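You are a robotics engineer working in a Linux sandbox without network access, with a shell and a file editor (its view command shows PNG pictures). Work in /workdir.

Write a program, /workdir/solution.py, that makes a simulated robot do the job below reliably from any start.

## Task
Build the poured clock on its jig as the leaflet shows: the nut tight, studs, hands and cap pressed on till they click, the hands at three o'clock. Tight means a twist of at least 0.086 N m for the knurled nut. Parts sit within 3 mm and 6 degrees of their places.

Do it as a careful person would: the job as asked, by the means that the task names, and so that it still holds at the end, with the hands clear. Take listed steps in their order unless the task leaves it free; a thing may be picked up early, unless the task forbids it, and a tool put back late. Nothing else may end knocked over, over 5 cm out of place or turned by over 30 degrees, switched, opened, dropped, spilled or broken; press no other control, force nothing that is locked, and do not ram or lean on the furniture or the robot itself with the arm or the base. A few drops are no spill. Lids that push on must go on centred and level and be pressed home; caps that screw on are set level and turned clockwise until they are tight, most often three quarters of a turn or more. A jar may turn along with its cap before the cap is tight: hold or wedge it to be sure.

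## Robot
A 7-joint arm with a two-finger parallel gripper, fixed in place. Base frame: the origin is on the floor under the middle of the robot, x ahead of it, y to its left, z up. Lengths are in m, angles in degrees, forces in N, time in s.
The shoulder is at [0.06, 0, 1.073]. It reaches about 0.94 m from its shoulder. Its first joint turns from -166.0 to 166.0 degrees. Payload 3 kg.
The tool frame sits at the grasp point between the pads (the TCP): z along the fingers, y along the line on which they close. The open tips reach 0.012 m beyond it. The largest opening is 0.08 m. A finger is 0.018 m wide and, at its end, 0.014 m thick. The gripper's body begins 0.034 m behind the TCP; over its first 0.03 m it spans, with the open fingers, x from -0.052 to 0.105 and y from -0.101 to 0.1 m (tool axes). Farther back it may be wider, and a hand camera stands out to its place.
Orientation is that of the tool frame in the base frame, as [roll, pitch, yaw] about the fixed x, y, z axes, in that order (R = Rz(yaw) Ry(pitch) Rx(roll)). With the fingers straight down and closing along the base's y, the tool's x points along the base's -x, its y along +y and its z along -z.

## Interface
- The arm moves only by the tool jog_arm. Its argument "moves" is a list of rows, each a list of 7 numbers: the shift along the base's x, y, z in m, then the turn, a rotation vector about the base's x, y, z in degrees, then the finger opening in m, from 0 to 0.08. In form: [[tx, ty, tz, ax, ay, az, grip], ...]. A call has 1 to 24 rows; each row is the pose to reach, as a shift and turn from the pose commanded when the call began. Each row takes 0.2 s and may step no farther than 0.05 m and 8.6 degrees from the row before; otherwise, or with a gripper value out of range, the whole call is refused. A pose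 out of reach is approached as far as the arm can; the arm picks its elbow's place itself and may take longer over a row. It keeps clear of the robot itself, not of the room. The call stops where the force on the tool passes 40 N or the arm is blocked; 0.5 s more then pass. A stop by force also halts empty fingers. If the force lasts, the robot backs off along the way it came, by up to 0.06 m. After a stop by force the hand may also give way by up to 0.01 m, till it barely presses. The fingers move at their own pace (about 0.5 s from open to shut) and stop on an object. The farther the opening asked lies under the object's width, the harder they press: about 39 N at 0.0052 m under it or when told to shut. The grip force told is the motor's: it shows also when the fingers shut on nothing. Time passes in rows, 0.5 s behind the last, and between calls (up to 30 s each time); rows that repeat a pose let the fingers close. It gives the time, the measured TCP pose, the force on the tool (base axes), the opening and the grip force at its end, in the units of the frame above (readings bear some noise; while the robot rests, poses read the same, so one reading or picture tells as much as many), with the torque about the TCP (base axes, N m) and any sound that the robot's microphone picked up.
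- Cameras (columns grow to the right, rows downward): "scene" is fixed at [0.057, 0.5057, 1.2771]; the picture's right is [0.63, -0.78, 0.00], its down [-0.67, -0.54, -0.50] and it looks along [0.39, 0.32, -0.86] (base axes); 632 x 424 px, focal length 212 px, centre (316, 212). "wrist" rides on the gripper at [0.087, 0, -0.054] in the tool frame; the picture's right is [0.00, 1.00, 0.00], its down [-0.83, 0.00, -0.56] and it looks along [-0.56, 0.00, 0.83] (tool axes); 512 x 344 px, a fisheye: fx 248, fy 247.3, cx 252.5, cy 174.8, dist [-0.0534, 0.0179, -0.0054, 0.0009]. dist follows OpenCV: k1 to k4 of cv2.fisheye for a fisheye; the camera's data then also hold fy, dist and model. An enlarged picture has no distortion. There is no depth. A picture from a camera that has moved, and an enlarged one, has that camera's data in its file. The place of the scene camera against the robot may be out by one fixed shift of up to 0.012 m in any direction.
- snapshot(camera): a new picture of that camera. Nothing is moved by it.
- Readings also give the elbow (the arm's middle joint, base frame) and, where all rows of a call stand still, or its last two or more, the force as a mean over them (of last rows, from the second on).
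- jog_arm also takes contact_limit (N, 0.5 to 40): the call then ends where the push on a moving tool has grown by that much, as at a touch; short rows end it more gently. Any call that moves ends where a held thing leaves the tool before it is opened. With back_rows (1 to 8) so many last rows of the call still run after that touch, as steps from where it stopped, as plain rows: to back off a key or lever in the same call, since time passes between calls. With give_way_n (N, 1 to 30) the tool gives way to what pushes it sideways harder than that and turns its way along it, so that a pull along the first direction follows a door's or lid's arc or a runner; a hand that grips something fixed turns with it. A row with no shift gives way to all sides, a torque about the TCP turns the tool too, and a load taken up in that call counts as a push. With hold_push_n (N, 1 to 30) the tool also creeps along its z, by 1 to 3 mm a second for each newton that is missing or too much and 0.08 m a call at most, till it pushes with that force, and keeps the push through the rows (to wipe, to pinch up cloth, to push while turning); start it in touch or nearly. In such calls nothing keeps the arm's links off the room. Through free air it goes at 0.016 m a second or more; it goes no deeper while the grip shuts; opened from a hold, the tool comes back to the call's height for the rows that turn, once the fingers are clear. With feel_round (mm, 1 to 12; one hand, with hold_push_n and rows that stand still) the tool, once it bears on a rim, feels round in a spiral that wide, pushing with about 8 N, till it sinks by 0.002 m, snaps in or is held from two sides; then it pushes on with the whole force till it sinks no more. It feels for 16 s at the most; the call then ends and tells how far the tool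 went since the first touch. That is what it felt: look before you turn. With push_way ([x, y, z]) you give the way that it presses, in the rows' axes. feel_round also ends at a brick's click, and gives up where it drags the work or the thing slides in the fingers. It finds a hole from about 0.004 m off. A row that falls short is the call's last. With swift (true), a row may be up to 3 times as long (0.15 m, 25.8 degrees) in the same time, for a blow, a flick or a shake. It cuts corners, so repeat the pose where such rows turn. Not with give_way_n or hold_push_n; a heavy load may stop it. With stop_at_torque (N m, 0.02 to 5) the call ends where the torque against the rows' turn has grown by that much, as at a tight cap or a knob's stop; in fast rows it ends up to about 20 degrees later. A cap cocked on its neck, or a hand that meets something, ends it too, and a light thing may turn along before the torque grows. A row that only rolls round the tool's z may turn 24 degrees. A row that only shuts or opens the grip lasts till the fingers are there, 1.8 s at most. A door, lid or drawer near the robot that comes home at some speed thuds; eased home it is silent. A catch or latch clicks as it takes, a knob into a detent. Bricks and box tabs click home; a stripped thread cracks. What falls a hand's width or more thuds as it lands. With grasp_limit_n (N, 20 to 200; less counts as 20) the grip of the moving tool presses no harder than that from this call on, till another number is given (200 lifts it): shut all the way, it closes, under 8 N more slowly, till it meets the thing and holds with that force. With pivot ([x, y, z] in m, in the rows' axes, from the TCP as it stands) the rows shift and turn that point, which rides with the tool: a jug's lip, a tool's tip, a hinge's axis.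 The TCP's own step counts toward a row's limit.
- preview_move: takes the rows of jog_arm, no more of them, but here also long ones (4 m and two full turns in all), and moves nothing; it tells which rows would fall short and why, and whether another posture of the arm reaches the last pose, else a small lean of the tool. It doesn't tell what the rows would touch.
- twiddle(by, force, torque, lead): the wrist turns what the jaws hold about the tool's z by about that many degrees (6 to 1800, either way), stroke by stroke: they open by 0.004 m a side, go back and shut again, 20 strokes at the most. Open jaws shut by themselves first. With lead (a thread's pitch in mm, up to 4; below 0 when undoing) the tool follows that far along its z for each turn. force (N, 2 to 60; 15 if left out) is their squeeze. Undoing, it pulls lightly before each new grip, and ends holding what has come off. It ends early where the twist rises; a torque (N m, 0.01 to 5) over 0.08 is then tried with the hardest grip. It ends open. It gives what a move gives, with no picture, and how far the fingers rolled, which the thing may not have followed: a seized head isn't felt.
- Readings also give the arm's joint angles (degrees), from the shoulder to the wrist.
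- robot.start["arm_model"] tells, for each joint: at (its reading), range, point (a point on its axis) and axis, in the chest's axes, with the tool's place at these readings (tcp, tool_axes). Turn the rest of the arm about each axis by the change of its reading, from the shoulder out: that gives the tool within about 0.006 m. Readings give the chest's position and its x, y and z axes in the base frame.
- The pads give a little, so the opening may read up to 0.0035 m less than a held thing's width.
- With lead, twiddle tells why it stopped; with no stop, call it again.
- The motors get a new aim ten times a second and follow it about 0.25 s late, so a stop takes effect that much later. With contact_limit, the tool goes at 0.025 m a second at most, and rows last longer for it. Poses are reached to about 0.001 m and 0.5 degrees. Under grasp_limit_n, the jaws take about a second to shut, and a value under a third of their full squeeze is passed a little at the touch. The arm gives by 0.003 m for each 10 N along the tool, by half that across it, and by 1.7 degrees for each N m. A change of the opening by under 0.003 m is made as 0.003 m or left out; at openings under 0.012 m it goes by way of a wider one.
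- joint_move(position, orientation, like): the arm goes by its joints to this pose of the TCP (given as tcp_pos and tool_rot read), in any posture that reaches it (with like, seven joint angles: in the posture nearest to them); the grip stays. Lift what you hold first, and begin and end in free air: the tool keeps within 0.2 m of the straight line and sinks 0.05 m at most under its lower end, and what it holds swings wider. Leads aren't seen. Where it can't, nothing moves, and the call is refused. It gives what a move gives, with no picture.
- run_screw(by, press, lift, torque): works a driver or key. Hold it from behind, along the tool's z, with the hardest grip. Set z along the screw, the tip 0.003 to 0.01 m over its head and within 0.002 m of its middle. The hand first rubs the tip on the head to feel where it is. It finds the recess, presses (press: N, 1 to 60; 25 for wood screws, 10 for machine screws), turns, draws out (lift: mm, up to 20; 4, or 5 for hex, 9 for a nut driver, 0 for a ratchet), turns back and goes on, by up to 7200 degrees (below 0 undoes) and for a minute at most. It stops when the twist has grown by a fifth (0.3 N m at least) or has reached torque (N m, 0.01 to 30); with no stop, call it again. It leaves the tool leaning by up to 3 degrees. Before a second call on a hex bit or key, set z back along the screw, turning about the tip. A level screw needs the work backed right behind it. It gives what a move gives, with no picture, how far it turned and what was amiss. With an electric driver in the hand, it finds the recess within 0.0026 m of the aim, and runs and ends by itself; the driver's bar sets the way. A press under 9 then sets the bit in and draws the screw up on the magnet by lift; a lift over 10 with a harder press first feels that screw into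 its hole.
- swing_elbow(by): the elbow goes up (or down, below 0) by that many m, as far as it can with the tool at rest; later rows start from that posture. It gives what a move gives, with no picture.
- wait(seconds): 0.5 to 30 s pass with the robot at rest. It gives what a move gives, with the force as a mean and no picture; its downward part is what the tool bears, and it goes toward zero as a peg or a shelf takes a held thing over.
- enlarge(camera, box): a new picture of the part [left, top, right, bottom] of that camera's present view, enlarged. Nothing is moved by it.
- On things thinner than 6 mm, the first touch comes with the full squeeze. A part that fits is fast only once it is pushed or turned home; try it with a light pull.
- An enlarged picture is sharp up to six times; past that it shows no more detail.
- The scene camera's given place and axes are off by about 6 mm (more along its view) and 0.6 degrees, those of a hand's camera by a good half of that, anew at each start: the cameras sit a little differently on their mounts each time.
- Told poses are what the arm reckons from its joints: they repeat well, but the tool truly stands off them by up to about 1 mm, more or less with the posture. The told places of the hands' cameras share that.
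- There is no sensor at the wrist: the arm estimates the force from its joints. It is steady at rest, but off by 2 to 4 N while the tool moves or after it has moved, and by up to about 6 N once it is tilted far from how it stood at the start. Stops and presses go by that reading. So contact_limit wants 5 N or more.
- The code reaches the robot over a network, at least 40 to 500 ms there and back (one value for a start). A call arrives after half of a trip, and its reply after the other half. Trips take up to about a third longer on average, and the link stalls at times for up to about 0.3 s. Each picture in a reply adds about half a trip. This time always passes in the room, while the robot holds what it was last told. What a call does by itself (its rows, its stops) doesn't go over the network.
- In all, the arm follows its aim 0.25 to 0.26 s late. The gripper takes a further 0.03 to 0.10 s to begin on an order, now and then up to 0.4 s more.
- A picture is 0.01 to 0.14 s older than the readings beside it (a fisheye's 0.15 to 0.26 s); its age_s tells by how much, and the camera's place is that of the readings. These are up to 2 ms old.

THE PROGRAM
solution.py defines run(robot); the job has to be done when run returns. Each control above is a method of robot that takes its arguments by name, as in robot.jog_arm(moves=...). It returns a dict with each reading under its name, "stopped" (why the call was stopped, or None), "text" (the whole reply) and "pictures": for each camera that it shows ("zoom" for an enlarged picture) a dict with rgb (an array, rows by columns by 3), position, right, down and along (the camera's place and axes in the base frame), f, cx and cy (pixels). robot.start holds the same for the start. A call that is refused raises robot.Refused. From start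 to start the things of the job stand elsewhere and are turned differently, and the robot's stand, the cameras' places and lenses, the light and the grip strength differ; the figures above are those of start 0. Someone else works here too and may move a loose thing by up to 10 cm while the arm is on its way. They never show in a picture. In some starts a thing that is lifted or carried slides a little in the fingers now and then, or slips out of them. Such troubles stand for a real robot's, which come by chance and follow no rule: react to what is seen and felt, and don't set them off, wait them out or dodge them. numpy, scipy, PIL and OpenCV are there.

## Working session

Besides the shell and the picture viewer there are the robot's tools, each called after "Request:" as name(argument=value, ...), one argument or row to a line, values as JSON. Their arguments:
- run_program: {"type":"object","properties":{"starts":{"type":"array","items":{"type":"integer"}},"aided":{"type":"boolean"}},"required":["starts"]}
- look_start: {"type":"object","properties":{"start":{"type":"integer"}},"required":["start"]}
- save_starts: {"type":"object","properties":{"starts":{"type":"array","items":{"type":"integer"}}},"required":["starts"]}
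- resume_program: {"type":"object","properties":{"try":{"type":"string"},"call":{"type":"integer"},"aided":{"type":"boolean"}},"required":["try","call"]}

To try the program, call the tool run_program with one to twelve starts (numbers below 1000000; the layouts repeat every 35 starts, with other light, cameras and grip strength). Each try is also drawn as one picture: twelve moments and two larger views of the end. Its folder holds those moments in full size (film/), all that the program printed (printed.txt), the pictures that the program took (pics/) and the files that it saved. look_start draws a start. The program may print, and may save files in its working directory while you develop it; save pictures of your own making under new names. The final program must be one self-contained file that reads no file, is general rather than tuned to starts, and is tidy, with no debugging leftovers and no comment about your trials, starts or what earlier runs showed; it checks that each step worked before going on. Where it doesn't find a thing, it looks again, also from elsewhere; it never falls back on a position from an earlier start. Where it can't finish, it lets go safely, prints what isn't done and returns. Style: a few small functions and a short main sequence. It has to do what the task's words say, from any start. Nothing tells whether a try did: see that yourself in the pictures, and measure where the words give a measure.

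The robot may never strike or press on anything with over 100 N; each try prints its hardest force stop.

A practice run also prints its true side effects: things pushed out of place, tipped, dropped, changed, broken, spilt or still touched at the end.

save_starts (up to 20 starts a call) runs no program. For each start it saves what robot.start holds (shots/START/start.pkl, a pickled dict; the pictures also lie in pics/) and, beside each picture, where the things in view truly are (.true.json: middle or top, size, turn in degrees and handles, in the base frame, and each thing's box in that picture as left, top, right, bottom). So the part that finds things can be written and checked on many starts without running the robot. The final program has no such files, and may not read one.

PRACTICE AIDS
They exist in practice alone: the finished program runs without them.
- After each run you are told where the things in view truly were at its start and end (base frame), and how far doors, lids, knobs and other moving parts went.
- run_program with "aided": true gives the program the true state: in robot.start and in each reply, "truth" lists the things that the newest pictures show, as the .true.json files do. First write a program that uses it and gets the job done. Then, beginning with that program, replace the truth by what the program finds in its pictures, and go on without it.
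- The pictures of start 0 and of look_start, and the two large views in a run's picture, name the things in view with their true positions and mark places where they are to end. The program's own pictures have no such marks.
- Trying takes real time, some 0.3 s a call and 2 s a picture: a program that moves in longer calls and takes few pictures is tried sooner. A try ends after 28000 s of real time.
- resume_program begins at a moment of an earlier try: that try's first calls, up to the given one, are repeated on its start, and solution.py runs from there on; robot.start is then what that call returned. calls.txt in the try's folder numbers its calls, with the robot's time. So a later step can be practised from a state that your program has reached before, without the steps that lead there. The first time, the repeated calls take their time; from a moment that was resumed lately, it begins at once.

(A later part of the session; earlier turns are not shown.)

```bash
cd /workdir && wc -l src/*.py && cat src/a_base.py
```

```text
  230 src/a_base.py
  190 src/b_see.py
  107 src/c_kit.py
  244 src/d_find.py
  185 src/e_handle.py
  275 src/f_steps.py
 1231 total
"""Builds the poured clock on its jig, step by step as the leaflet shows.

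Lengths are in m, angles in degrees and forces in N. The jig's frame has its origin under the
middle of the nest, x toward three o'clock and y toward twelve.
"""
from contextlib import suppress
from itertools import chain, product
from types import SimpleNamespace as Record

import cv2
import numpy as np
from scipy import ndimage
from scipy.optimize import least_squares
from scipy.spatial.transform import Rotation

UP = np.array([0.0, 0.0, 1.0])
SHOULDER = np.array([0.06, 0.0, 1.073])
REACH = 0.705
TIPS = 0.012
TABLE = 0.740
TRAVEL = 0.850


class Trouble(Exception):
    """A step that did not work out."""


# ---------------------------------------------------------------- geometry

def unit(degrees):
    a = np.radians(degrees)
    return np.stack([np.cos(a), np.sin(a), 0 * a], -1)


def bearing(v):
    return np.degrees(np.arctan2(v[1], v[0]))


def wrap(degrees, period=360):
    return (degrees + period / 2) % period - period / 2


def flat(v):
    return np.linalg.norm(np.asarray(v)[..., :2], axis=-1)


def at_height(point, z):
    return np.array([point[0], point[1], z])


def turned(*rotvec):
    return cv2.Rodrigues(np.radians(rotvec))[0]


def rotvec(axes):
    return Rotation.from_matrix(axes).as_rotvec(degrees=True)


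def grid(xs, ys, z, step):
    """Points all over a level rectangle, as rows and columns."""
    x, y = np.meshgrid(*[np.linspace(a, b, round((b - a) / step) + 1) for a, b in (xs, ys)])
    return np.stack([x, y, np.full_like(x, z)], -1)


class Pose:
    """A place and three axes; pose @ x takes points or poses out of its frame, pose + v shifts it."""

    def __init__(self, pos=(0, 0, 0), axes=np.eye(3)):
        self.pos, self.axes = np.array(pos, float), axes
        self.yaw = bearing(axes[:, 0])

    def __matmul__(self, other):
        if isinstance(other, Pose):
            return Pose(self @ other.pos, self.axes @ other.axes)
        return self.pos + np.asarray(other) @ self.axes.T

    def __add__(self, shift):
        return Pose(self.pos + shift, self.axes)

    def inverse(self):
        return Pose(-self.pos @ self.axes, self.axes.T)

    def nudged(self, change):
        """Shifted along and turned about its own axes."""
        return self @ Pose(change[:3], turned(*change[3:]))

    def apart(self, other):
        """The distance and the angle to another pose."""
        return np.linalg.norm(self.pos - other.pos), np.linalg.norm(rotvec(self.axes.T @ other.axes))

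    def tilt(self):
        return np.degrees(np.arccos(min(self.axes[2, 2], 1)))


def level(pos, yaw=0.0):
    return Pose(pos, turned(0, 0, yaw))


def tool_axes(yaw, pitch=0.0, roll=0.0):
    """Fingers down with the camera looking along yaw; pitch raises the camera's side."""
    return turned(0, 0, yaw) @ turned(0, 180 + pitch, 0) @ turned(roll, 0, 0)


# ---------------------------------------------------------------- the arm

def attitude(tool):
    """The tool's lean about x and y, and its yaw."""
    axis = np.cross(tool.axes[:, 2], UP)
    lean = axis / (flat(axis) + 1e-12) * np.degrees(np.arctan2(flat(axis), -tool.axes[2, 2]))
    return np.array([lean[0], lean[1], bearing(turned(*-lean) @ tool.axes[:, 1]) - 90])


def wrist_turn(tool):
    """How far the last joint stands from the middle of its range."""
    return wrap(attitude(tool)[2] - bearing(tool.pos - SHOULDER) - 45)


def overreach(tool):
    flange = tool @ [0, 0, -0.207] - SHOULDER
    outward = flange - tool.axes[:, 2] * (flange @ tool.axes[:, 2])
    return np.linalg.norm(flange - 0.088 * outward / np.linalg.norm(outward)) - REACH


def within_reach(tool, point):
    """The pose, leant toward the shoulder about a point as far as the arm's length calls for."""
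    turn = turned(*2 * unit(bearing(point - SHOULDER) - 90))
    for _ in range(20):
        if overreach(tool) > 0:
            tool = Pose(point + turn @ (tool.pos - point), turn @ tool.axes)
    return tool


def clearances(tool, opening, points):
    """How far the points stay from the fingers, their roots, the body, the camera and the wrist."""
    half = opening / 2
    lows = np.array([[-0.009], [-0.012], [-0.024], [-0.054], [-0.06]])
    highs = np.array([[0.009, half + 0.014, TIPS], [0.012, half + 0.028, -0.008], [0.024, 0.102, -0.035],
                      [0.112, 0.025, -0.042], [0.06, 0.09, -0.1]])
    x, y, z = (tool.inverse() @ points).T
    gaps = [lows - x, x - highs[:, :1], np.abs(y) - highs[:, 1:2], z - highs[:, 2:]]
    return np.max(gaps, axis=0).min(axis=1, initial=1.0)


def path(start, goal, step, unwind=False):
    """Poses on the straight way; with unwind the tool turns the way that the last joint has room for."""
    first, way = attitude(start), goal.pos - start.pos
    turn = wrap(attitude(goal) - first)
    if unwind:
        swing = wrist_turn(goal) - wrist_turn(start)
        turn[2] = swing + wrap(turn[2] - swing)
    count = int(max(np.linalg.norm(way) / step, np.linalg.norm(turn) / 7.5)) + 1
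    states = np.linspace([*start.pos, *first], [*goal.pos, *first + turn], count + 1)[1:]
    return [Pose(state[:3], turned(*state[3:5], 0) @ tool_axes(state[5])) for state in states]


def raised(pose, z):
    return pose + max(z - pose.pos[2], 0) * UP


class Arm:
    """Moves the tool. aim is its commanded pose, pose its measured one; things are clouds of points to avoid."""

    def __init__(self, robot):
        self.robot, self.heard, self.things = robot, '', {}
        self.read(robot.start)
        self.aim, self.grip, self.rests = self.pose, min(self.opening, 0.08), 0

    def read(self, reply):
        self.reply, self.opening = reply, reply['opening']
        self.pose = Pose(reply['tcp_pos'], Rotation.from_euler('xyz', reply['tool_rot'], degrees=True).as_matrix())
        self.heard += str(reply.get('heard', ''))

    def obstacles(self):
        return np.concatenate([np.zeros((0, 3)), *self.things.values()])

    def is_clear(self, tool):
        return clearances(tool, 0.08, self.obstacles()).min() > 0.01

    def follow(self, steps, **options):
        """Runs through (pose, opening) steps; tells whether the last one was reached."""
        for first in range(0, len(steps), 24):
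            some = steps[first:first + 24]
            rows = [[*pose.pos - self.aim.pos, *rotvec(pose.axes @ self.aim.axes.T), grip] for pose, grip in some]
            self.read(self.robot.jog_arm(moves=np.array(rows).tolist(), **options))
            self.aim, self.grip = some[-1]
            if self.reply['stopped'] or 'out of reach' in self.reply['text'] or 'hold_push_n' in options:
                self.aim, self.rests = self.pose, 0
                if 'left the tool' in str(self.reply['stopped']):
                    raise Trouble('it slipped out of the fingers')
                return False
        return True

    def move(self, goal, step=0.02, rest=0, **options):
        return self.follow([(pose, self.grip) for pose in path(self.aim, goal, step) + [goal] * rest], **options)

        self.follow([(self.aim, opening)] * 3)

    def sink(self, goal, limit=7):
        """Goes down to a pose, slowly at the end, and stops at a touch; gives how far over the pose it is then."""
        near = goal + np.clip(self.aim.pos[2] - goal.pos[2], 0, 0.008) * UP
        poses = path(self.aim, near, 0.005) + path(near, goal, 0.0015)
        self.follow([(pose, self.grip) for pose in poses], contact_limit=limit)
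        return self.pose.pos[2] - goal.pos[2]

    def settle(self):
        """Draws the aim toward the pose that is measured in free air, since the two part at each touch."""
        self.rests += 1
        gap = self.aim.inverse() @ self.pose
        self.aim = self.aim.nudged(np.r_[gap.pos, rotvec(gap.axes)] / min(self.rests, 6))

    def rise(self, z=TRAVEL):
        if self.pose.pos[2] < z - 0.005 and self.move(raised(self.aim, z), rest=1):
            self.settle()

    def unwind(self):
        """Rolls the hand to the middle of the last joint's range."""
        roll = np.mean(self.robot.start['arm_model']['range'][6]) - self.reply['joint angles'][6]
        self.follow([(self.aim @ level((0, 0, 0), angle), self.grip) for angle in np.linspace(0, roll, int(abs(roll) / 8) + 2)])

    def travel(self, goal, grip=None):
        """Goes to a pose by way of a height that clears the things on the table."""
        for z in np.arange(TRAVEL, 1.0, 0.015):
            if all(map(self.is_clear, path(raised(self.aim, z), raised(goal, z), 0.045, True))):
                break
        self.rise(z)
        poses = path(self.aim, raised(goal, z), 0.045, True) + path(raised(goal, z), goal, 0.02) + [goal]
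        if not self.follow([(pose, self.grip if grip is None else grip) for pose in poses]):
            raise Trouble('the arm did not get where it was sent')
        self.settle()
```

```bash
cd /workdir && cat src/b_see.py src/c_kit.py
```

```text
# ---------------------------------------------------------------- pictures

def lens(picture, v):
    """Pixels of points that are given in the camera's axes."""
    if picture.get('model') == 'fisheye':
        side = flat(v) + 1e-12
        angle = np.minimum(np.arctan2(side, v[..., 2]), 1.5)
        scale = angle * np.polyval([*picture['dist'][::-1], 1], angle ** 2) / side
    else:
        scale = 1 / np.maximum(v[..., 2], 1e-4)
    focal, middle = [picture['f'], picture.get('fy', picture['f'])], np.array([picture['cx'], picture['cy']])
    return v[..., :2] * scale[..., None] * focal + middle - 0.5


def camera_pose(picture):
    axes = np.array([picture['right'], picture['down'], picture['along']]).T
    return Pose(picture['position'], Rotation.from_matrix(axes).as_matrix())


class View:
    """A picture as tones: redness and blueness against the table's colour, and brightness."""

    def __init__(self, picture, camera, table=None):
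        self.picture, self.camera = picture, camera
        red, green, blue = np.log(cv2.GaussianBlur(picture['rgb'].astype(np.float32), (0, 0), 0.6) + 8).transpose(2, 0, 1)
        self.image = np.dstack([red - green, blue - green, green])
        greenish = (red - green < -0.1) & (green > 4)
        self.table = np.median(self.image[greenish], axis=0) * [1, 1, 0] if table is None else table
        self.image -= self.table

    def pixels(self, points):
        return lens(self.picture, self.camera.inverse() @ points)

    def sample(self, uv):
        return cv2.remap(self.image, uv.astype(np.float32), None, cv2.INTER_LINEAR, borderValue=(0, 0, 4.8)).transpose(2, 0, 1)

    def tones(self, points):
        return self.sample(self.pixels(points))


def ramp(value, zero, one):
    return np.clip((value - zero) / (one - zero), 0, 1)


# For each colour: how well tones suit it, and a measure that drops across a thing's outline.
GOLD = Record(share=lambda r, b, y: ramp(b, -0.3, -0.5) * ramp(y, 3.6, 3.9),
              shade=lambda r, b, y: 0.5 * r - np.maximum(b, -0.6))
WHITE = Record(share=lambda r, b, y: ramp(b - r, -0.32, -0.22) * ramp(r, 0.06, 0.13) * ramp(y, 4.3, 4.6),
               shade=lambda r, b, y: 2 * np.minimum(r, b - r + 0.35) + 0.5 * y)
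CREAM = Record(share=lambda r, b, y: ramp(y + b, 4.6, 4.9) * ramp(r, 0.03, 0.1), shade=lambda r, b, y: y + b)
BLACK = Record(share=lambda r, b, y: ramp(y, 4.6, 4.3) * ramp(r, 0.03, 0.1), shade=lambda r, b, y: -y)
SOOT = Record(share=lambda r, b, y: ramp(y, 4.7, 4.2) * ramp(b - r, -0.35, -0.25) * ramp(r, 0.03, 0.1), shade=BLACK.shade)
DARK = Record(share=lambda r, b, y: ramp(y, 4.8, 3.5), shade=BLACK.shade)
BRIGHT = Record(shade=lambda r, b, y: y)
UNLIKE_OUTSIDE = Record(shade=lambda r, b, y: np.abs(y - y[:, -2:-1]) + 2 * np.abs(r - r[:, -2:-1]))
WOOD = Record(share=lambda r, b, y: ramp(b - r, -0.22, -0.32) * ramp(y, 4.2, 4.5))
NOT_TABLE = Record(share=lambda r, b, y: ramp(np.hypot(r, b), 0.07, 0.14))
WOOD_ON_TABLE = Record(share=lambda *tones: WOOD.share(*tones) + NOT_TABLE.share(*tones) / 2)


class Eye:
    """The camera on the hand."""

    def __init__(self, arm):
        self.arm, self.table = arm, None
        self.optics = arm.robot.start['pictures']['wrist']
        self.told = self.mount = arm.pose.inverse() @ camera_pose(self.optics)

    def enlarge(self, box):
        picture = self.arm.robot.enlarge(camera='wrist', box=[int(b) for b in box])['pictures']['zoom']
        tool = Pose(self.arm.pose.pos, camera_pose(picture).axes @ self.told.axes.T)
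        view = View(picture, tool @ self.mount, self.table)
        self.table, view.tool = view.table, tool
        return view

    def zoom(self, point, radius):
        """An enlarged picture of the surroundings of a point."""
        ring = point + radius * unit(np.arange(0, 360, 30.0))
        uv = lens(self.optics, (self.arm.pose @ self.mount).inverse() @ ring)
        size = np.array(self.optics['rgb'].shape[1::-1])
        middle, half = np.clip((uv.min(0) + uv.max(0)) / 2, 20, size - 20), max(np.ptp(uv, axis=0).max() / 2, 20)
        return self.enlarge(np.clip([middle - half, middle + half], 0, size).ravel())


# ---------------------------------------------------------------- finding shapes

def around(point, radius, step):
    return point + grid((-radius, radius), (-radius, radius), 0, step)


def footprint(kind, axes, step):
    """A kernel that gives 1 where the kind's colour fills its outline from above, and not the margin."""
    margin = round(kind.margin / step)
    half = int(kind.size / step) + margin + 2
    inside = np.zeros((2 * half + 1, 2 * half + 1), np.uint8)
    for value, solids in ((1, kind.solids), (0, kind.holes)):
        for solid in solids:
            corners = ((solid @ axes.T)[:, :2] / step + half) * 16
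            cv2.fillConvexPoly(inside, cv2.convexHull(corners.astype(np.int32)), value, shift=4)
    rim = cv2.dilate(inside, cv2.getStructuringElement(cv2.MORPH_ELLIPSE, (2 * margin + 1,) * 2)) - inside
    return (inside / inside.sum() - rim / rim.sum()).astype(np.float32)


def matches(views, kind, point, radius, step, postures, heights=(0,)):
    """(score, pose) of the places round a point that look like the kind, best first."""
    kernels = [footprint(kind, axes, step) for axes in postures]
    planes = [around(point + z * UP, radius + len(kernels[0]) // 2 * step, step) for z in heights]
    seen = [np.mean([kind.colour.share(*view.tones(plane)) for view in views], axis=0) for plane in planes]
    scores = np.array([[cv2.filter2D(share, -1, kernel) for kernel in kernels] for share in seen])
    best = scores.max(axis=(0, 1)) * (np.abs(planes[0] - point)[..., :2].max(-1) <= radius)
    peaks = (best == ndimage.maximum_filter(best, len(kernels[0]) // 3)) & (best > 0.25)
    found = []
    for row, column in zip(*np.nonzero(peaks)):
        height, posture = divmod(scores[..., row, column].argmax(), len(postures))
        found.append((best[row, column], Pose(planes[height][row, column], postures[posture])))
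    return sorted(found, key=lambda match: -match[0])


def outline(view, solids):
    """Marks along the solids' joint outline in a picture: their weights on all corners, and their normals."""
    pixels = [view.pixels(solid).astype(np.float32) for solid in solids]
    hulls = [cv2.convexHull(uv, returnPoints=False)[:, 0] for uv in pixels]
    firsts = np.cumsum([0] + [len(solid) for solid in solids])
    size = np.array(view.image.shape[1::-1])
    weights, normals = [], []
    for k, (corners, a) in enumerate(zip(pixels, hulls)):
        b = np.roll(a, -1)
        sides = corners[b] - corners[a]
        ends = np.cumsum(flat(sides))
        spots = np.linspace(0, ends[-1], int(np.clip(ends[-1] / 4, 24, 300)), endpoint=False)
        side = np.searchsorted(ends, spots, side='right')
        share = 1 - (ends[side] - spots) / flat(sides)[side]
        uv = corners[a[side]] + share[:, None] * sides[side]
        free = np.all((uv > 3) & (uv < size - 4), axis=1)
        for other in set(range(len(solids))) - {k}:
            hull = pixels[other][hulls[other]]
            free &= [cv2.pointPolygonTest(hull, (x, y), True) < -2 for x, y in uv.tolist()]
        mix = np.zeros((len(spots), firsts[-1]))
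        mix[np.arange(len(spots)), firsts[k] + a[side]] = 1 - share
        mix[np.arange(len(spots)), firsts[k] + b[side]] = share
        weights.append(mix[free])
        normals.append((sides[side] / flat(sides)[side, None] @ [[0, -1], [1, 0]])[free])
    return np.concatenate(weights), np.concatenate(normals)


def trace(view, kind, pose, reach):
    """The edges that a picture shows within reach of the outline of a kind in this pose."""
    mix, normals = outline(view, [pose @ solid for solid in kind.solids])
    if not len(mix):
        return None
    marks = mix @ np.concatenate(kind.solids)
    scale = (view.camera.inverse() @ pose @ marks)[:, 2] / view.picture['f']
    across = np.linspace(-1, 1, 41)
    steps = across * np.maximum(reach / scale, 3)[:, None]
    uv = view.pixels(pose @ marks)
    lines = uv[:, None] + steps[..., None] * normals[:, None]
    strips = [view.sample(lines + shift * normals[:, None, ::-1] * [1, -1]) for shift in (-1.5, 0, 1.5)]
    drop = -ndimage.gaussian_filter1d(kind.colour.shade(*np.mean(strips, axis=0)), 1.5, axis=1, order=1) * (1 - across ** 2 / 2)
    near = np.abs(np.arange(41) - drop.argmax(1)[:, None]) < 5
    peak = np.maximum(drop - drop.max(1, keepdims=True) / 2, 0) * near + 1e-12
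    found = uv + normals * ((peak * steps).sum(1) / peak.sum(1))[:, None]
    return Record(view=view, marks=marks, found=found, pull=normals * scale[:, None], contrast=ramp((drop * near).sum(1), 0, 0.15))


def fit(views, kind, guess, spread, reaches=(0.003, 0.001, 0.0006)):
    """The pose whose outline suits the pictures, and the share of that outline which they show.

    spread tells how far the pose may stray from the guess along and about its own axes. A seventh value
    lets the pictures disagree as they would if the camera were slightly turned on its mount."""
    def pose_in(view, trial):
        return guess.nudged(trial[:6] * spread) + 0.01 * trial[6] * np.cross(UP, view.camera.pos - middle)

    def gaps(trial):
        return np.concatenate([((t.view.pixels(pose_in(t.view, trial) @ t.marks) - t.found) * t.pull).sum(1) for t in traces])

    values, middle = np.zeros(7), np.mean([view.camera.pos for view in views], axis=0)
    for reach in reaches:
        traces = list(filter(None, [trace(view, kind, pose_in(view, values), reach) for view in views]))
        if not traces:
            return guess, 0.0
        contrast, gap, change = np.concatenate([t.contrast for t in traces]), gaps(values), np.zeros(7)
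        slopes = np.array([(gaps(values + d) - gap) * 100 for d in np.eye(7) / 100]).T
        for leeway in reach * np.array([1, 0.5, 0.3, 0.2, 0.15, 0.15]):
            trust = (contrast / (1 + ((gap + slopes @ change) / leeway) ** 2) ** 2)[:, None] * slopes / 0.0005 ** 2
            change = -np.linalg.solve(trust.T @ slopes + np.eye(7), trust.T @ gap + values)
        values = values + change
    pixel = np.concatenate([flat(t.pull) for t in traces])
    return guess.nudged(values[:6] * spread), np.mean(contrast * (np.abs(gaps(values)) < 0.00025 + pixel))


# ---------------------------------------------------------------- the kit

def disc(radius, *heights, at=(0.0, 0.0)):
    """Corners of a disc, or with two heights of a cylinder."""
    return np.concatenate([radius * unit(np.arange(0, 360, 10.0)) + [*at, z] for z in heights])


def block(xs, ys, zs):
    return np.array(list(product(xs, ys, zs)))


def all_round(step, axes=np.eye(3)):
    return [turned(0, 0, yaw) @ axes for yaw in range(0, 360, step)]


def grips(width, tips=-0.0015, turns=range(0, 360, 15), x=0.0):
    """Ways to grip a part: the tool's yaw, the width between the pads, and where the fingertips go."""
    return [(turn, width, np.array([x, 0, tips])) for turn in turns]


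def kind(name, colour, solids, holes=(), margin=0.003, postures=(np.eye(3),), **traits):
    """A kind of thing, made of convex solids. A part's origin is the middle of where it is gripped.

    squeeze: the opening asked to hold it; seat: its origin's height once it is fitted; snug: how far over
    its seat it first bears when it has found its way in; tipped: by how much it has fallen over."""
    corners = np.concatenate(solids)
    traits = {'squeeze': 0.0, 'snug': 0.002, 'tipped': 0, **traits}
    return Record(name=name, colour=colour, solids=solids, holes=holes, margin=margin, postures=postures,
                  corners=corners, size=np.linalg.norm(corners, axis=1).max(), top=corners[:, 2].max(),
                  bottom=corners[:, 2].min(), width=np.ptp(corners[:, 1]), **traits)


def fallen(upright, tipped):
    """The kind tipped over by so many degrees, with its foot toward x."""
    solids = [solid @ turned(0, tipped, 0) for solid in upright.solids]
    corners, ways = np.concatenate(solids), []
    for turn in range(0, 360, 15):
        across, along = unit(turn + 90.0), unit(float(turn))
        low, high = np.percentile(corners @ across, (0, 100))
        tips = (low + high) / 2 * across + 0.002 * along[0] * along + (corners[:, 2].min() + 0.002) * UP
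        ways.append((turn, high - low, tips))
    return kind(upright.name, upright.colour, solids, postures=all_round(10), tipped=tipped,
                grips=ways + grips(0.009, 0.0032, (90, 270)) * (tipped == 90),
                foot=upright.bottom * turned(0, tipped, 0)[2])


def on_its_head(upright):
    return kind(upright.name, upright.colour, [solid * [1, 1, -1] for solid in upright.solids],
                grips=upright.grips, tipped=180, foot=np.array([upright.width / 2, 0, 0]))


def ring(name, colour, width, thickness, tips, **traits):
    return kind(name, colour, [disc(width / 2, -thickness / 2, thickness / 2)], [disc(0.0042, 0)],
                grips=grips(width, tips), **traits)


def stud(name, colour, width, plain):
    """plain: how little the brightness varies over its top."""
    head = np.concatenate([disc(width / 2, -0.0045, 0.0037), disc(width / 2 - 0.0008, 0.0045)])
    peg = np.concatenate([disc(0.0025, -0.0045, -0.0097), disc(0.0015, -0.0115)])
    return kind(name, colour, [head, peg], grips=grips(width), seat=0.7895, snug=0.0059, plain=plain)


def hand(name, length, bore, seat):
    widths = (0.006, 0.003), (0.72 * length, 0.0045), (length, 0.0004)
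    blade = np.concatenate([block([x], (-y, y), (-0.001, 0.001)) for x, y in widths])
    return kind(name, WHITE, [disc(0.007, -0.003, 0.003), blade], [disc(bore / 2, 0)], postures=all_round(6),
                grips=grips(0.014, -0.0025, (0, 180)), seat=seat, snug=0.005)


NEST_TOP, PLATE_TOP, RACK_TOP, REST_TOP, FACE_TOP, SPINDLE_TOP = 0.763, 0.758, 0.754, 0.772, 0.785, 0.816
WALLS = [block(xs, ys, (-0.005, 0)) for xs, ys in (
    ((-0.034, 0.034), (-0.034, -0.029)), ((-0.034, -0.029), (-0.034, 0.034)), ((0.029, 0.034), (-0.034, 0.034)),
    ((-0.034, -0.0095), (0.029, 0.034)), ((0.0095, 0.034), (0.029, 0.034)))]
POSTS = [disc(radius, -0.005, top, at=(side * x, y)) for side in (-1, 1) for radius, top, x, y in (
    (0.006, 0.0125, 0.031, 0.0664), (0.006, 0.0125, 0.0707, 0.019), (0.006, 0.0125, 0.046, -0.046), (0.004, 0.025, 0.0288, -0.081))]
POSTS.append(disc(0.006, -0.005, 0.0125, at=(0, -0.08)))
NEST = kind('nest', BLACK, WALLS + POSTS, margin=0.006, postures=all_round(3))
PLATE = kind('jig', WOOD_ON_TABLE, [block((-0.085, 0.085), (-0.095, 0.095), [0])], margin=0.03, postures=all_round(15)[:12])
LEAFLET_FOOT = kind('leaflet', NOT_TABLE, [block((-0.12, 0.12), (0, 0.01), [0])], margin=0.01)
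RACK_HOLE = kind('hole', DARK, [disc(0.0032, 0)], margin=0.004)

HOURS = 0.06 * unit(90 - 30.0 * np.arange(13))
HALVES = [np.concatenate([disc(0.0625, -0.008, 0, at=(x, 0.0292)), block([0], [-0.1034], (-0.008, 0))]) for x in (-0.0442, 0.0442)]
FACE = kind('face', BLACK, HALVES, margin=0.015, postures=all_round(5))
RINGS = kind('face', CREAM, [disc(0.0046, 0) + mark for mark in HOURS[1:]], [disc(0.0027, 0) + mark for mark in HOURS[1:]])
RING = kind('ring', CREAM, [disc(0.0046, 0)])

CASE = np.concatenate([block((-0.028, 0.028), (-0.0265, 0.0265), (-0.0163, -0.0033)),
                       block((-0.0265, 0.0265), (-0.028, 0.028), (-0.0163, -0.0033)),
                       block((-0.0265, 0.0265), (-0.0265, 0.0265), (-0.0178, -0.0018))])
MOVEMENT = kind('movement', BLACK, [CASE], margin=0.006, postures=all_round(6)[:15], grips=grips(0.008, 0.003), seat=0.774)
SPINDLE = kind('spindle', BRIGHT, [disc(0.004, 0.013, 0.020), disc(0.00275, 0.020, 0.0295), disc(0.0017, 0.0295, 0.042)])
TAB_HOLE = kind('tab', UNLIKE_OUTSIDE, [disc(0.004, -0.0152, at=(0, 0.0402))])
RUBBER = ring('rubber washer', SOOT, 0.028, 0.003, tips=-0.003, squeeze=0.024, seat=0.7755)
BRASS = ring('brass washer', GOLD, 0.020, 0.0016, tips=-0.0023, squeeze=0.017, seat=0.7858)
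NUT = ring('nut', GOLD, 0.0218, 0.008, tips=-0.003, seat=0.7903)
GOLD_STUD = stud('gold stud', GOLD, 0.015, 0.045)
WHITE_STUD = stud('white stud', WHITE, 0.012, 0.024)
HOUR_HAND = hand('hour hand', 0.040, 0.0055, 0.7992)
MINUTE_HAND = hand('minute hand', 0.054, 0.0034, 0.8065)
CAP = kind('cap', GOLD, [np.concatenate([disc(0.006, -0.0045, 0.0045), disc(0.002, 0.0063)])],
           grips=grips(0.012, -0.002), seat=0.815, snug=0.004)
FALLEN = [fallen(GOLD_STUD, 90), fallen(GOLD_STUD, 50), fallen(WHITE_STUD, 90), fallen(WHITE_STUD, 57), fallen(CAP, 90)]
PARTS = [MOVEMENT, RUBBER, BRASS, NUT, GOLD_STUD, WHITE_STUD, HOUR_HAND, MINUTE_HAND, CAP, *FALLEN]
```

```bash
cd /workdir && cat src/d_find.py
```

```text
# ---------------------------------------------------------------- looking for things

SPOTS = [(0.0, 0.06), (0.27, 0.06), (0.27, -0.12), (0.0, -0.12), (-0.25, -0.12), (-0.25, 0.04)]
SPREAD = np.array([0.002, 0.002, 0.003, 1.5, 1.5, 4.0])
LOOSE = np.array([0.003, 0.003, 0.005, 20.0, 20.0, 6.0])


class Bench:
    """The arm and its camera, with what is known of the work."""

    def __init__(self, robot):
        self.arm = Arm(robot)
        self.eye = Eye(self.arm)
        self.jig = self.spindle = self.face = self.held = self.left_at = None
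        self.surveys, self.fitted = {}, []

    def look(self, point, radius, height=0.15, lean=20, pitch=0, side=0.0, turn=0):
        """A picture of a point's surroundings, seen from this high and lean degrees off the vertical."""
        yaw = self.jig.yaw + 90 + turn
        sight = UP - np.tan(np.radians(lean)) * unit(yaw) + side / height * unit(yaw - 90)
        axes = tool_axes(yaw, pitch)
        for rise in np.arange(height, height + 0.2, 0.01):
            tool = within_reach(Pose(point + rise * sight - axes @ self.eye.mount.pos, axes), point)
            if self.arm.is_clear(tool):
                break
        self.arm.travel(tool)
        return self.eye.zoom(point, radius)

    def stereo(self, point, radius):
        return [self.look(point, radius, side=side) for side in (-0.04, 0.04)]

    def survey(self, spot):
        self.surveys[spot] = self.look(self.jig @ [*spot, 0.755], 0.2, height=0.36, lean=3, pitch=20)

    def is_loose(self, point):
        return all(flat(point - place) > 0.01 for place in self.fitted)

    def sightings(self, spot, kind, z=0.755):
        """(score, pose) of what looks like a loose thing of this kind in the last survey from a spot."""
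        view, middle, found = self.surveys[spot], self.jig @ [*spot, z], []
        face, leaflet = (self.arm.things.get(name, UP[None]) for name in ('face', 'leaflet'))
        painted = view.pixels(face), view.pixels(leaflet)
        for score, pose in matches([view], kind, middle, 0.22, max(kind.margin / 3, kind.size / 27), kind.postures):
            on_face, on_leaflet = (flat(pixels - view.pixels(pose.pos)).min() < 8 for pixels in painted)
            if on_face and kind is not FACE:
                ray = view.camera.pos - pose.pos
                score, pose = 0.85 * score, pose + ray * (face[0, 2] + kind.top - z) / ray[2]
            if np.abs((pose.pos - middle) @ self.jig.axes).max() < 0.165 and not on_leaflet and self.is_loose(pose.pos):
                found.append((score, pose))
        return sorted(found, key=lambda sighting: -sighting[0])

    def search(self, kind, z=0.755):
        """Yields what may be the kind. It looks anew from each spot, the most promising first."""
        def promise(spot):
            return max([score for score, _ in self.sightings(spot, kind, z)], default=0)

        for least in (0.55, 0.25):
            for spot in sorted(self.surveys, key=promise, reverse=True):
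                self.survey(spot)
                yield from [pose for score, pose in self.sightings(spot, kind, z)[:4] if score > least]


def find_jig(bench):
    """Takes the jig from the scene camera's picture, then its nest from close by."""
    for attempt in range(3):
        scene = bench.arm.robot.snapshot(camera='scene')['pictures']['scene']
        plates = matches([View(scene, camera_pose(scene))], PLATE, at_height(SHOULDER, PLATE_TOP), 0.85, 0.006, PLATE.postures)
        for _, plate in plates[attempt:attempt + 1]:
            bench.jig = level(plate.pos, bearing(plate.pos - SHOULDER) - 105)
            view = bench.look(plate.pos, 0.18, height=0.34, lean=3, pitch=20)
            for score, nest in matches([view], NEST, at_height(plate.pos, NEST_TOP), 0.09, 0.002, NEST.postures)[:1]:
                if score > 0.3:
                    return place_jig(bench, nest)
    raise Trouble('the jig was not found')


def place_jig(bench, nest):
    bench.jig = level(at_height(nest.pos, 0), nest.yaw)
    plate = grid((-0.085, 0.085), (-0.1, 0.09), PLATE_TOP, 0.006).reshape(-1, 3)
    lugs = grid((-0.105, 0.105), (-0.016, 0.006), TABLE + 0.007, 0.005).reshape(-1, 3)
    bench.arm.things['jig'] = bench.jig @ np.concatenate([plate, lugs, np.concatenate(POSTS)[::3] + NEST_TOP * UP])


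def measure_jig(bench):
    guess = bench.jig + NEST_TOP * UP
    views = [bench.look(guess.pos, 0.1, height=0.22, lean=5, pitch=20, turn=turn) for turn in (0, 90)]
    nest, quality = fit(views, NEST, guess, [0.004, 0.004, 0.0005, 0.01, 0.01, 2], (0.005, 0.003, 0.001, 0.0006))
    if quality < 0.3:
        raise Trouble('the nest does not show where it should')
    place_jig(bench, nest)


def find_leaflet(bench):
    """The leaflet leans back from a foot line behind the jig."""
    postures = [turned(0, 0, bench.jig.yaw + yaw) for yaw in range(-14, 15)]
    slope = grid((-0.5, 0.5), (0, 0.2), 0, 0.008).reshape(-1, 3)
    slope[:, 2] = slope[:, 1] / 0.72
    feet = matches([bench.surveys[SPOTS[0]]], LEAFLET_FOOT, bench.jig @ [0.03, 0.19, TABLE], 0.055, 0.002, postures)
    bench.arm.things['leaflet'] = (feet[0][1] if feet else bench.jig @ Pose([0, 0.15, TABLE])) @ slope


def face_points(face):
    points = grid((-0.11, 0.11), (-0.11, 0.1), 0, 0.005).reshape(-1, 3)
    hulls = [cv2.convexHull(half[:, :2].astype(np.float32)) for half in HALVES]
    return face @ [p for p in points if any(cv2.pointPolygonTest(hull, tuple(p[:2]), True) > -0.002 for hull in hulls)]


def ring_pose(views, guess):
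    """The face's pose by the white rings round its twelve holes."""
    postures = [turned(0, 0, guess.yaw + yaw) for yaw in (-3, -1.5, 0, 1.5, 3)]
    for _, rough in matches(views, RINGS, guess.pos, 0.015, 0.001, postures, np.arange(-3, 4) * 0.003)[:1]:
        pose, quality = fit(views, RINGS, rough, [0.002, 0.002, 0.003, 1, 1, 1], (0.0015, 0.0008, 0.0005))
        if quality > 0.6:
            return pose
    raise Trouble('the face does not show where it should')


def find_face(bench):
    """The face on its rest, by its outline."""
    for rough in bench.search(FACE, REST_TOP + 0.008):
        view = bench.look(rough.pos, 0.13, height=0.26, lean=5, pitch=20)
        for _, rough in matches([view], FACE, rough.pos, 0.03, 0.003, FACE.postures)[:1]:
            face, quality = fit([view], FACE, rough, [0.005, 0.005, 0.004, 0.01, 0.01, 4], (0.006, 0.003, 0.0015))
            if quality > 0.25:
                face = level(at_height(face.pos, REST_TOP + 0.008), face.yaw)
                bench.arm.things['face'] = face_points(face)
                return face
    raise Trouble('the face was not found')


def calibrate(bench):
    """Finds how the camera truly sits on the hand, from the face's rings seen from all sides."""
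    face, eye = find_face(bench), bench.eye
    views = [bench.look(face.pos, 0.075, *stand) for stand in (
        (0.16, 20, 0, 0, -60), (0.21, 0, 20, 0, 0), (0.15, 20, 0, -0.06, 0), (0.15, 20, 0, 0.06, 0), (0.14, 25, 0, 0, 60), (0.17, 20, 0, 0, 140))]
    seen = [view.pixels(ring_pose([view], face) @ HOURS) for view in views]

    def gaps(v):
        mount, marks = eye.told.nudged(v[:6]), face.nudged([v[6], v[7], 0, 0, 0, v[8]]) @ HOURS
        errors = [(lens(view.picture, (view.tool @ mount).inverse() @ marks) - uv) / view.picture['f'] for view, uv in zip(views, seen)]
        return np.concatenate([np.ravel(errors), v[:3] / 10, v[3:6] / 1000])

    best = least_squares(gaps, np.zeros(9), x_scale=[0.001] * 3 + [0.3] * 3 + [0.001, 0.001, 1])
    if np.std(best.fun) > 0.003:
        raise Trouble('the face moved between the pictures')
    eye.mount = eye.told.nudged(best.x[:6])


def tab_side(views, movement):
    """The movement's pose with its y axis toward the tab."""
    poses = [movement @ Pose(axes=axes) for axes in all_round(90)]
    return max(poses, key=lambda pose: fit(views, TAB_HOLE, pose, [0.001, 0.001, 0.002, 0.01, 0.01, 0.01], (0.0015, 0.0008))[1])


def best_fit(views, kind, rough):
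    """The pose near a rough one that suits the pictures best; one that leans has to suit them clearly better."""
    pose, quality = fit(views, kind, rough, SPREAD)
    fits = [(level(pose.pos, pose.yaw), quality)]
    if quality < 0.85 and not kind.tipped:
        for lean in (0, 0), (25, 0), (-25, 0), (0, 25), (0, -25):
            pose, quality = fit(views, kind, rough.nudged([0, 0, 0, *lean, 0]), LOOSE, np.linspace(0.005, 0.0006, 6))
            fits.append((pose, quality - 0.15))
    return max(fits, key=lambda found: found[1])


def stands_on_its_head(stud):
    """Tells it from the stud's height, or from the peg that shows where its plain top should be."""
    tops = [view.tones(around(stud.pose @ [0, 0, stud.kind.top], 0.003, 0.0003))[2] for view in stud.views]
    roughness = min(np.std(top - ndimage.gaussian_filter(top, 4)) for top in tops)
    return stud.pose.tilt() < 15 and (stud.pose.pos[2] < TABLE + 0.0075 or roughness > stud.kind.plain)


def examine(bench, kind, point):
    """The part that stands or lies near a point, if it is more like this kind than like any other."""
    views, parts = bench.stereo(point, kind.size + 0.025), []
    for shape in [shape for shape in PARTS if shape.colour is kind.colour]:
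        step = max(shape.margin / 5, shape.size / 35)
        roughs = [rough for _, rough in matches(views, shape, point, 0.015, step, shape.postures, np.arange(-4, 7) * 0.004)]
        for rough in [rough for rough in roughs if bench.is_loose(rough.pos) or flat(rough.pos - point) < 0.004][:1]:
            pose, quality = best_fit(views, shape, rough)
            pose = tab_side(views, pose) if kind is MOVEMENT else pose
            parts.append(Record(kind=shape, pose=pose, views=views, quality=quality - 0.04 * bool(shape.tipped)))
    part = max(parts, key=lambda part: part.quality, default=None)
    if not part or part.quality < 0.55 or part.kind.name != kind.name:
        return None
    if hasattr(part.kind, 'plain') and stands_on_its_head(part):
        part.kind, part.pose = on_its_head(part.kind), level(part.pose.pos - 0.0008 * UP)
    return part


def find(bench, kind, goal):
    """A loose part of this kind. After trouble it may be at its goal, or near where the hand left it."""
    left_at, bench.left_at = bench.left_at, None
    first = []
    if left_at is not None:
        bench.survey(tuple((bench.jig.inverse() @ left_at)[:2]))
        first = [Pose(goal)] if flat(left_at - goal) < 0.02 else []
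    for sighting in chain(first, bench.search(kind)):
        part = examine(bench, kind, sighting.pos)
        if part:
            return part
    raise Trouble(f'no {kind.name} was found')


def on_wood(view, point):
    return WOOD.share(*view.tones(point + disc(0.012, 0)[None])).mean() > 0.6


def free_rack_hole(bench):
    """An empty hole in the rack, one toward its front if it may be."""
    for middle in (0.2, -0.03), (0.2, -0.09), (0.2, 0.05):
        view = bench.look(bench.jig @ [*middle, RACK_TOP], 0.14, height=0.25, lean=3, pitch=20)
        holes = matches([view], RACK_HOLE, bench.jig @ [*middle, RACK_TOP], 0.12, 0.001, RACK_HOLE.postures)
        places = [bench.jig.inverse() @ hole.pos for score, hole in holes if score > 0.4 and on_wood(view, hole.pos)]
        for place in sorted([place for place in places if 0.14 < place[0] < 0.275], key=lambda place: place[1]):
            guess = Pose(bench.jig @ place)
            hole, quality = fit(bench.stereo(guess.pos, 0.02), RACK_HOLE, guess, [0.002, 0.002, 0.001, 0.01, 0.01, 0.01])
            if quality > 0.55 and abs(hole.pos[2] - RACK_TOP) < 0.002:
                return at_height(hole.pos, RACK_TOP)
    raise Trouble('the rack shows no free hole')


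def open_spot(bench):
    """A place on the table in front of the jig where no part lies."""
    spots = [bench.jig @ [x, -0.175, TABLE] for x in (0, -0.05, 0.05, -0.1)]
    view = bench.look(spots[0], 0.13, height=0.25, lean=3, pitch=20)
    tones = [view.tones(around(spot, 0.03, 0.002)) for spot in spots]
    return spots[np.argmin([round(50 * (GOLD.share(*there) + WHITE.share(*there)).mean()) for there in tones])]


def clutter(bench, part):
    """Points on the wood and the other parts that the pictures show beside a part; the jig's flat lugs are none."""
    points = []
    for z, colours in ((RACK_TOP, [WOOD]), (part.pose.pos[2] + 0.003, [GOLD, WHITE])):
        plane = around(at_height(part.pose.pos, z), 0.035, 0.0015)
        taken = np.min([sum(colour.share(*view.tones(plane)) for colour in colours) for view in part.views], axis=0) > 0.6
        lugs = np.all(np.abs((bench.jig.inverse() @ plane)[..., :2] + [0, 0.005]) < [0.11, 0.016], axis=-1)
        points += list(plane[ndimage.binary_opening(taken) & ~lugs])
    for view, solid in product(part.views, part.kind.solids):
        hull = cv2.convexHull(view.pixels(part.pose @ solid).astype(np.float32))
        points = [p for p in points if cv2.pointPolygonTest(hull, tuple(view.pixels(p)), True) < -5]
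    return np.reshape(points, (-1, 3))
```

```bash
cd /workdir && cat src/e_handle.py
```

```text
# ---------------------------------------------------------------- taking and placing

PLAY = 0.008


def awkwardness(tool, opening, obstacles):
    """How badly a pose of the tool suits the room round it and the arm."""
    near = obstacles[(flat(obstacles - tool.pos) < 0.2) & (obstacles[:, 2] > tool.pos[2] - TIPS - 0.0005)]
    crowding = np.maximum(0.005 - clearances(tool, opening, near), 0).sum()
    lowness = max(0.765 - (tool @ [[0.112, 0, -0.042], [0, -0.102, -0.035], [0, 0.102, -0.035]])[:, 2].min(), 0)
    twist = wrist_turn(tool)
    return 1000 * (crowding + 5 * lowness + max(overreach(tool), 0)) + 3 * (twist / 135) ** 8 + abs(twist + 60) / 200


def choose_grip(bench, part, goals):
    """The tool's pose in the part's frame, and the width there, that suit best where it lies and at one of its goals."""
    obstacles, options = np.concatenate([bench.arm.obstacles(), clutter(bench, part)]), []
    obstacles = obstacles[flat(obstacles - part.pose.pos) < 0.2]
    for (turn, width, tips), pitch in product(part.kind.grips, (0, -8, 8, -16, 16)):
        middle = Pose(tips, tool_axes(turn, pitch)) @ Pose([0, 0, -TIPS])
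        later = min(awkwardness(goal @ middle, 0, obstacles[:0]) for goal in goals[::3])
        askew = abs(pitch) / 8 + 60 * abs((part.pose @ middle).axes[2, 1]) + 100 * tips[2] + 300 * abs(width - part.kind.width)
        for shift in (0, -0.005, 0.005):
            grip = middle @ Pose([shift, 0, 0])
            dip = max(tips[2] - 0.001 - (grip @ [[-0.009, 0, TIPS], [0.009, 0, TIPS]])[:, 2].min(), 0)
            cost = awkwardness(part.pose @ (grip + dip * UP), width + PLAY, obstacles) + 300 * abs(shift) + 1000 * dip
            options.append((cost + later + askew, grip + dip * UP, width))
    return min(options, key=lambda option: option[0])[1:]


def take(bench, part, grip, width):
    """Grips a part after a last look at it, and lifts it."""
    arm, kind = bench.arm, part.kind
    arm.travel(part.pose @ grip + 0.045 * UP, width + PLAY)
    view = bench.eye.zoom(part.pose.pos, kind.size + 0.008)
    pose, _ = fit([*part.views, view], kind, part.pose, SPREAD, (0.0015, 0.0008))
    if fit([view], kind, pose, SPREAD / 4, [0.001])[1] < 0.3:
        raise Trouble('it is no longer where it was')
    pose = Pose(pose.pos, turned(0, 0, pose.yaw - part.pose.yaw) @ part.pose.axes)
    if arm.sink(pose @ grip) > max(0.0025, -(grip @ [0, 0, TIPS])[2]):
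        reach = (width + PLAY) / 2 + 0.007
        arm.things[tuple(arm.pose.pos)] = arm.pose @ block((-0.005, 0.005), (-reach, reach), [TIPS])
        raise Trouble('the fingers met something')
    arm.follow([(arm.aim, max(width - 0.0005, kind.squeeze + 0.0035))] + [(arm.aim, kind.squeeze)] * 3)
    hold = arm.pose.inverse() @ pose
    bench.held = Record(kind=kind, width=width, hold=Pose(hold.pos * [1, 0, 1], hold.axes), home=arm.aim)
    arm.rise()
    check_grip(bench)


def check_grip(bench):
    held, arm = bench.held, bench.arm
    if not min(held.width, held.kind.width) - 0.0045 < arm.opening < held.width + 0.002 or arm.reply['grip_force'] < 3:
        raise Trouble('it is not in the fingers')


def take_aim(bench, goal, place):
    """Finds how the part sits in the fingers now, and where the place's mark is; gives the tool's pose for the goal."""
    held, tool = bench.held, bench.arm.pose
    check_grip(bench)
    view = bench.eye.zoom(tool @ held.hold.pos - 0.008 * UP, held.kind.size + 0.016)
    pose, quality = fit([view], held.kind, view.tool @ held.hold, [0.0006, 0.0006, 0.002, 1.5, 1.5, 3])
    if quality > 0.4:
        held.hold = view.tool.inverse() @ pose
    if place.mark:
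        mark, quality = fit([view], place.mark, Pose(at_height(goal.pos, place.rim)), [0.002, 0.002, 0, 0, 0, 0])
        goal = Pose(at_height(mark.pos, goal.pos[2]), goal.axes) if quality > 0.6 else goal
    return goal @ held.hold.inverse()


def destination(goals, rim, snug, mark=None):
    """Where a part goes: its possible poses, the height that it has to pass, and what shows at that height."""
    return Record(goals=goals, rim=rim, snug=snug, mark=mark)


def lower(bench, place):
    """Lowers the held part into the handiest goal; gives the tool's pose for that goal."""
    arm, held = bench.arm, bench.held
    goal = min(place.goals, key=lambda goal: awkwardness(goal @ held.hold.inverse(), held.width + PLAY, arm.obstacles()))
    over = (place.rim + 0.003 - (goal @ held.kind.corners)[:, 2].min()) * UP
    arm.travel(goal @ held.hold.inverse() + over + 0.012 * UP)
    for attempt in range(4):
        tool = take_aim(bench, goal, place)
        arm.move(tool + over, step=0.005, rest=1)
        arm.settle()
        if arm.sink(tool, 6) < place.snug:
            return tool
        if attempt or not place.mark:
            arm.follow([(arm.aim, arm.grip)] * 3, hold_push_n=9, feel_round=2 + attempt / 2, push_way=[0, 0, -1])
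            tool = Pose(at_height(arm.pose.pos, tool.pos[2]), tool.axes)
            if arm.pose.pos[2] < tool.pos[2] or arm.sink(tool, 6) < place.snug:
                return tool
        arm.rise(tool.pos[2] + over[2] + 0.012)
    raise Trouble('it did not find its way in')


def release(bench):
    bench.arm.set_grip(bench.held.width + PLAY)
    bench.held = None


def carry(bench, part, place):
    """Takes a part and lowers it into a place, still held."""
    take(bench, part, *choose_grip(bench, part, place.goals))
    bench.arm.heard = ''
    return lower(bench, place)


def stand_up(bench, part):
    """Lays a fallen part in the open, takes it with a tipped hand and tips that back; a stud goes into the rack.

    One that stands on its head is only laid on its side. Gives where the part is put."""
    spot, heading = open_spot(bench), bench.jig.yaw + 75
    racked = part.kind.tipped < 180 and 'stud' in part.kind.name
    foot = free_rack_hole(bench) - 0.005 * UP if racked else spot
    carry(bench, part, destination([level(spot - part.kind.bottom * UP, heading)], TABLE, 0.02))
    release(bench)
    laid = examine(bench, part.kind, spot + 0.015 * UP)
    if laid and laid.kind.tipped == part.kind.tipped == 180:
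        laid.pose = level(laid.pose.pos, heading)
    elif not laid or laid.kind.tipped % 180 == 0 or part.kind.tipped == 180 or abs(wrap(laid.pose.yaw - heading)) > 35:
        return spot + 0.015 * UP
    kind, heel = laid.kind, -0.002 if laid.kind.tipped == 180 else -0.0045
    take(bench, laid, Pose([heel, 0, kind.bottom], tool_axes(180, 47)) @ Pose([0.009, 0, -TIPS]), kind.width)
    goal = level(foot, bench.jig.yaw - 90) @ Pose([0.0007, 0, 0], turned(0, min(kind.tipped, 73), 0)) @ Pose(-kind.foot)
    lower(bench, destination([goal], foot[2] + 0.005, 0.003 if racked else 0.02))
    release(bench)
    return at_height(foot, 0.755)


def put_in(bench, kind, place):
    """Finds a part of this kind and lowers it into its place, still held."""
    part = find(bench, kind, place.goals[0].pos)
    for _ in range(3):
        if part and part.kind.tipped:
            part = examine(bench, kind, stand_up(bench, part))
    if not part or part.kind.tipped:
        raise Trouble('it did not stay upright')
    return carry(bench, part, place)


def press(arm, tool):
    """Presses ever harder toward this pose of the tool until something snaps or slides, then eases off."""
    for depth in np.arange(1, 7) * 0.003:
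        if 'snap' in arm.heard or arm.reply['force'][2] > 26 or arm.pose.pos[2] < tool.pos[2] - 0.0015:
            break
        arm.move(tool + -depth * UP, step=0.0012, contact_limit=32)
    arm.move(Pose(at_height(tool.pos, arm.pose.pos[2]), tool.axes))
    return 'snap' in arm.heard


def touch(arm, point, opening, force=6):
    """Sets the fingertips, this far apart, down on what lies under a point; gives how far over the point that is."""
    tool = within_reach(Pose(point + TIPS * UP, tool_axes(attitude(arm.aim)[2])), point)
    arm.move(raised(arm.aim, tool.pos[2] + 0.014))
    arm.move(raised(tool, arm.aim.pos[2]))
    arm.set_grip(opening)
    arm.sink(tool + -0.004 * UP, force)
    return arm.pose.pos[2] - tool.pos[2]


def let_go(bench):
    """Puts back what is still in the fingers, notes where the work was left, and lifts the hand clear."""
    arm, held = bench.arm, bench.held
    bench.held = None
    if held and arm.opening > held.kind.squeeze + 0.0005 and 'left the tool' not in str(arm.reply['stopped']):
        arm.travel(held.home + 0.02 * UP)
        arm.sink(held.home)
    bench.left_at = arm.pose.pos
    arm.set_grip(min(max(arm.opening + PLAY, 0.02), 0.08))
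    arm.rise()


def persist(bench, step, *details):
    """Does a step, and after trouble does it again from its start."""
    for _ in range(5):
        try:
            return step(bench, *details)
        except Trouble as trouble:
            print(f'{step.__name__}: {trouble}')
            with suppress(Trouble):
                let_go(bench)
    raise Trouble(f'{step.__name__} failed again and again')
```

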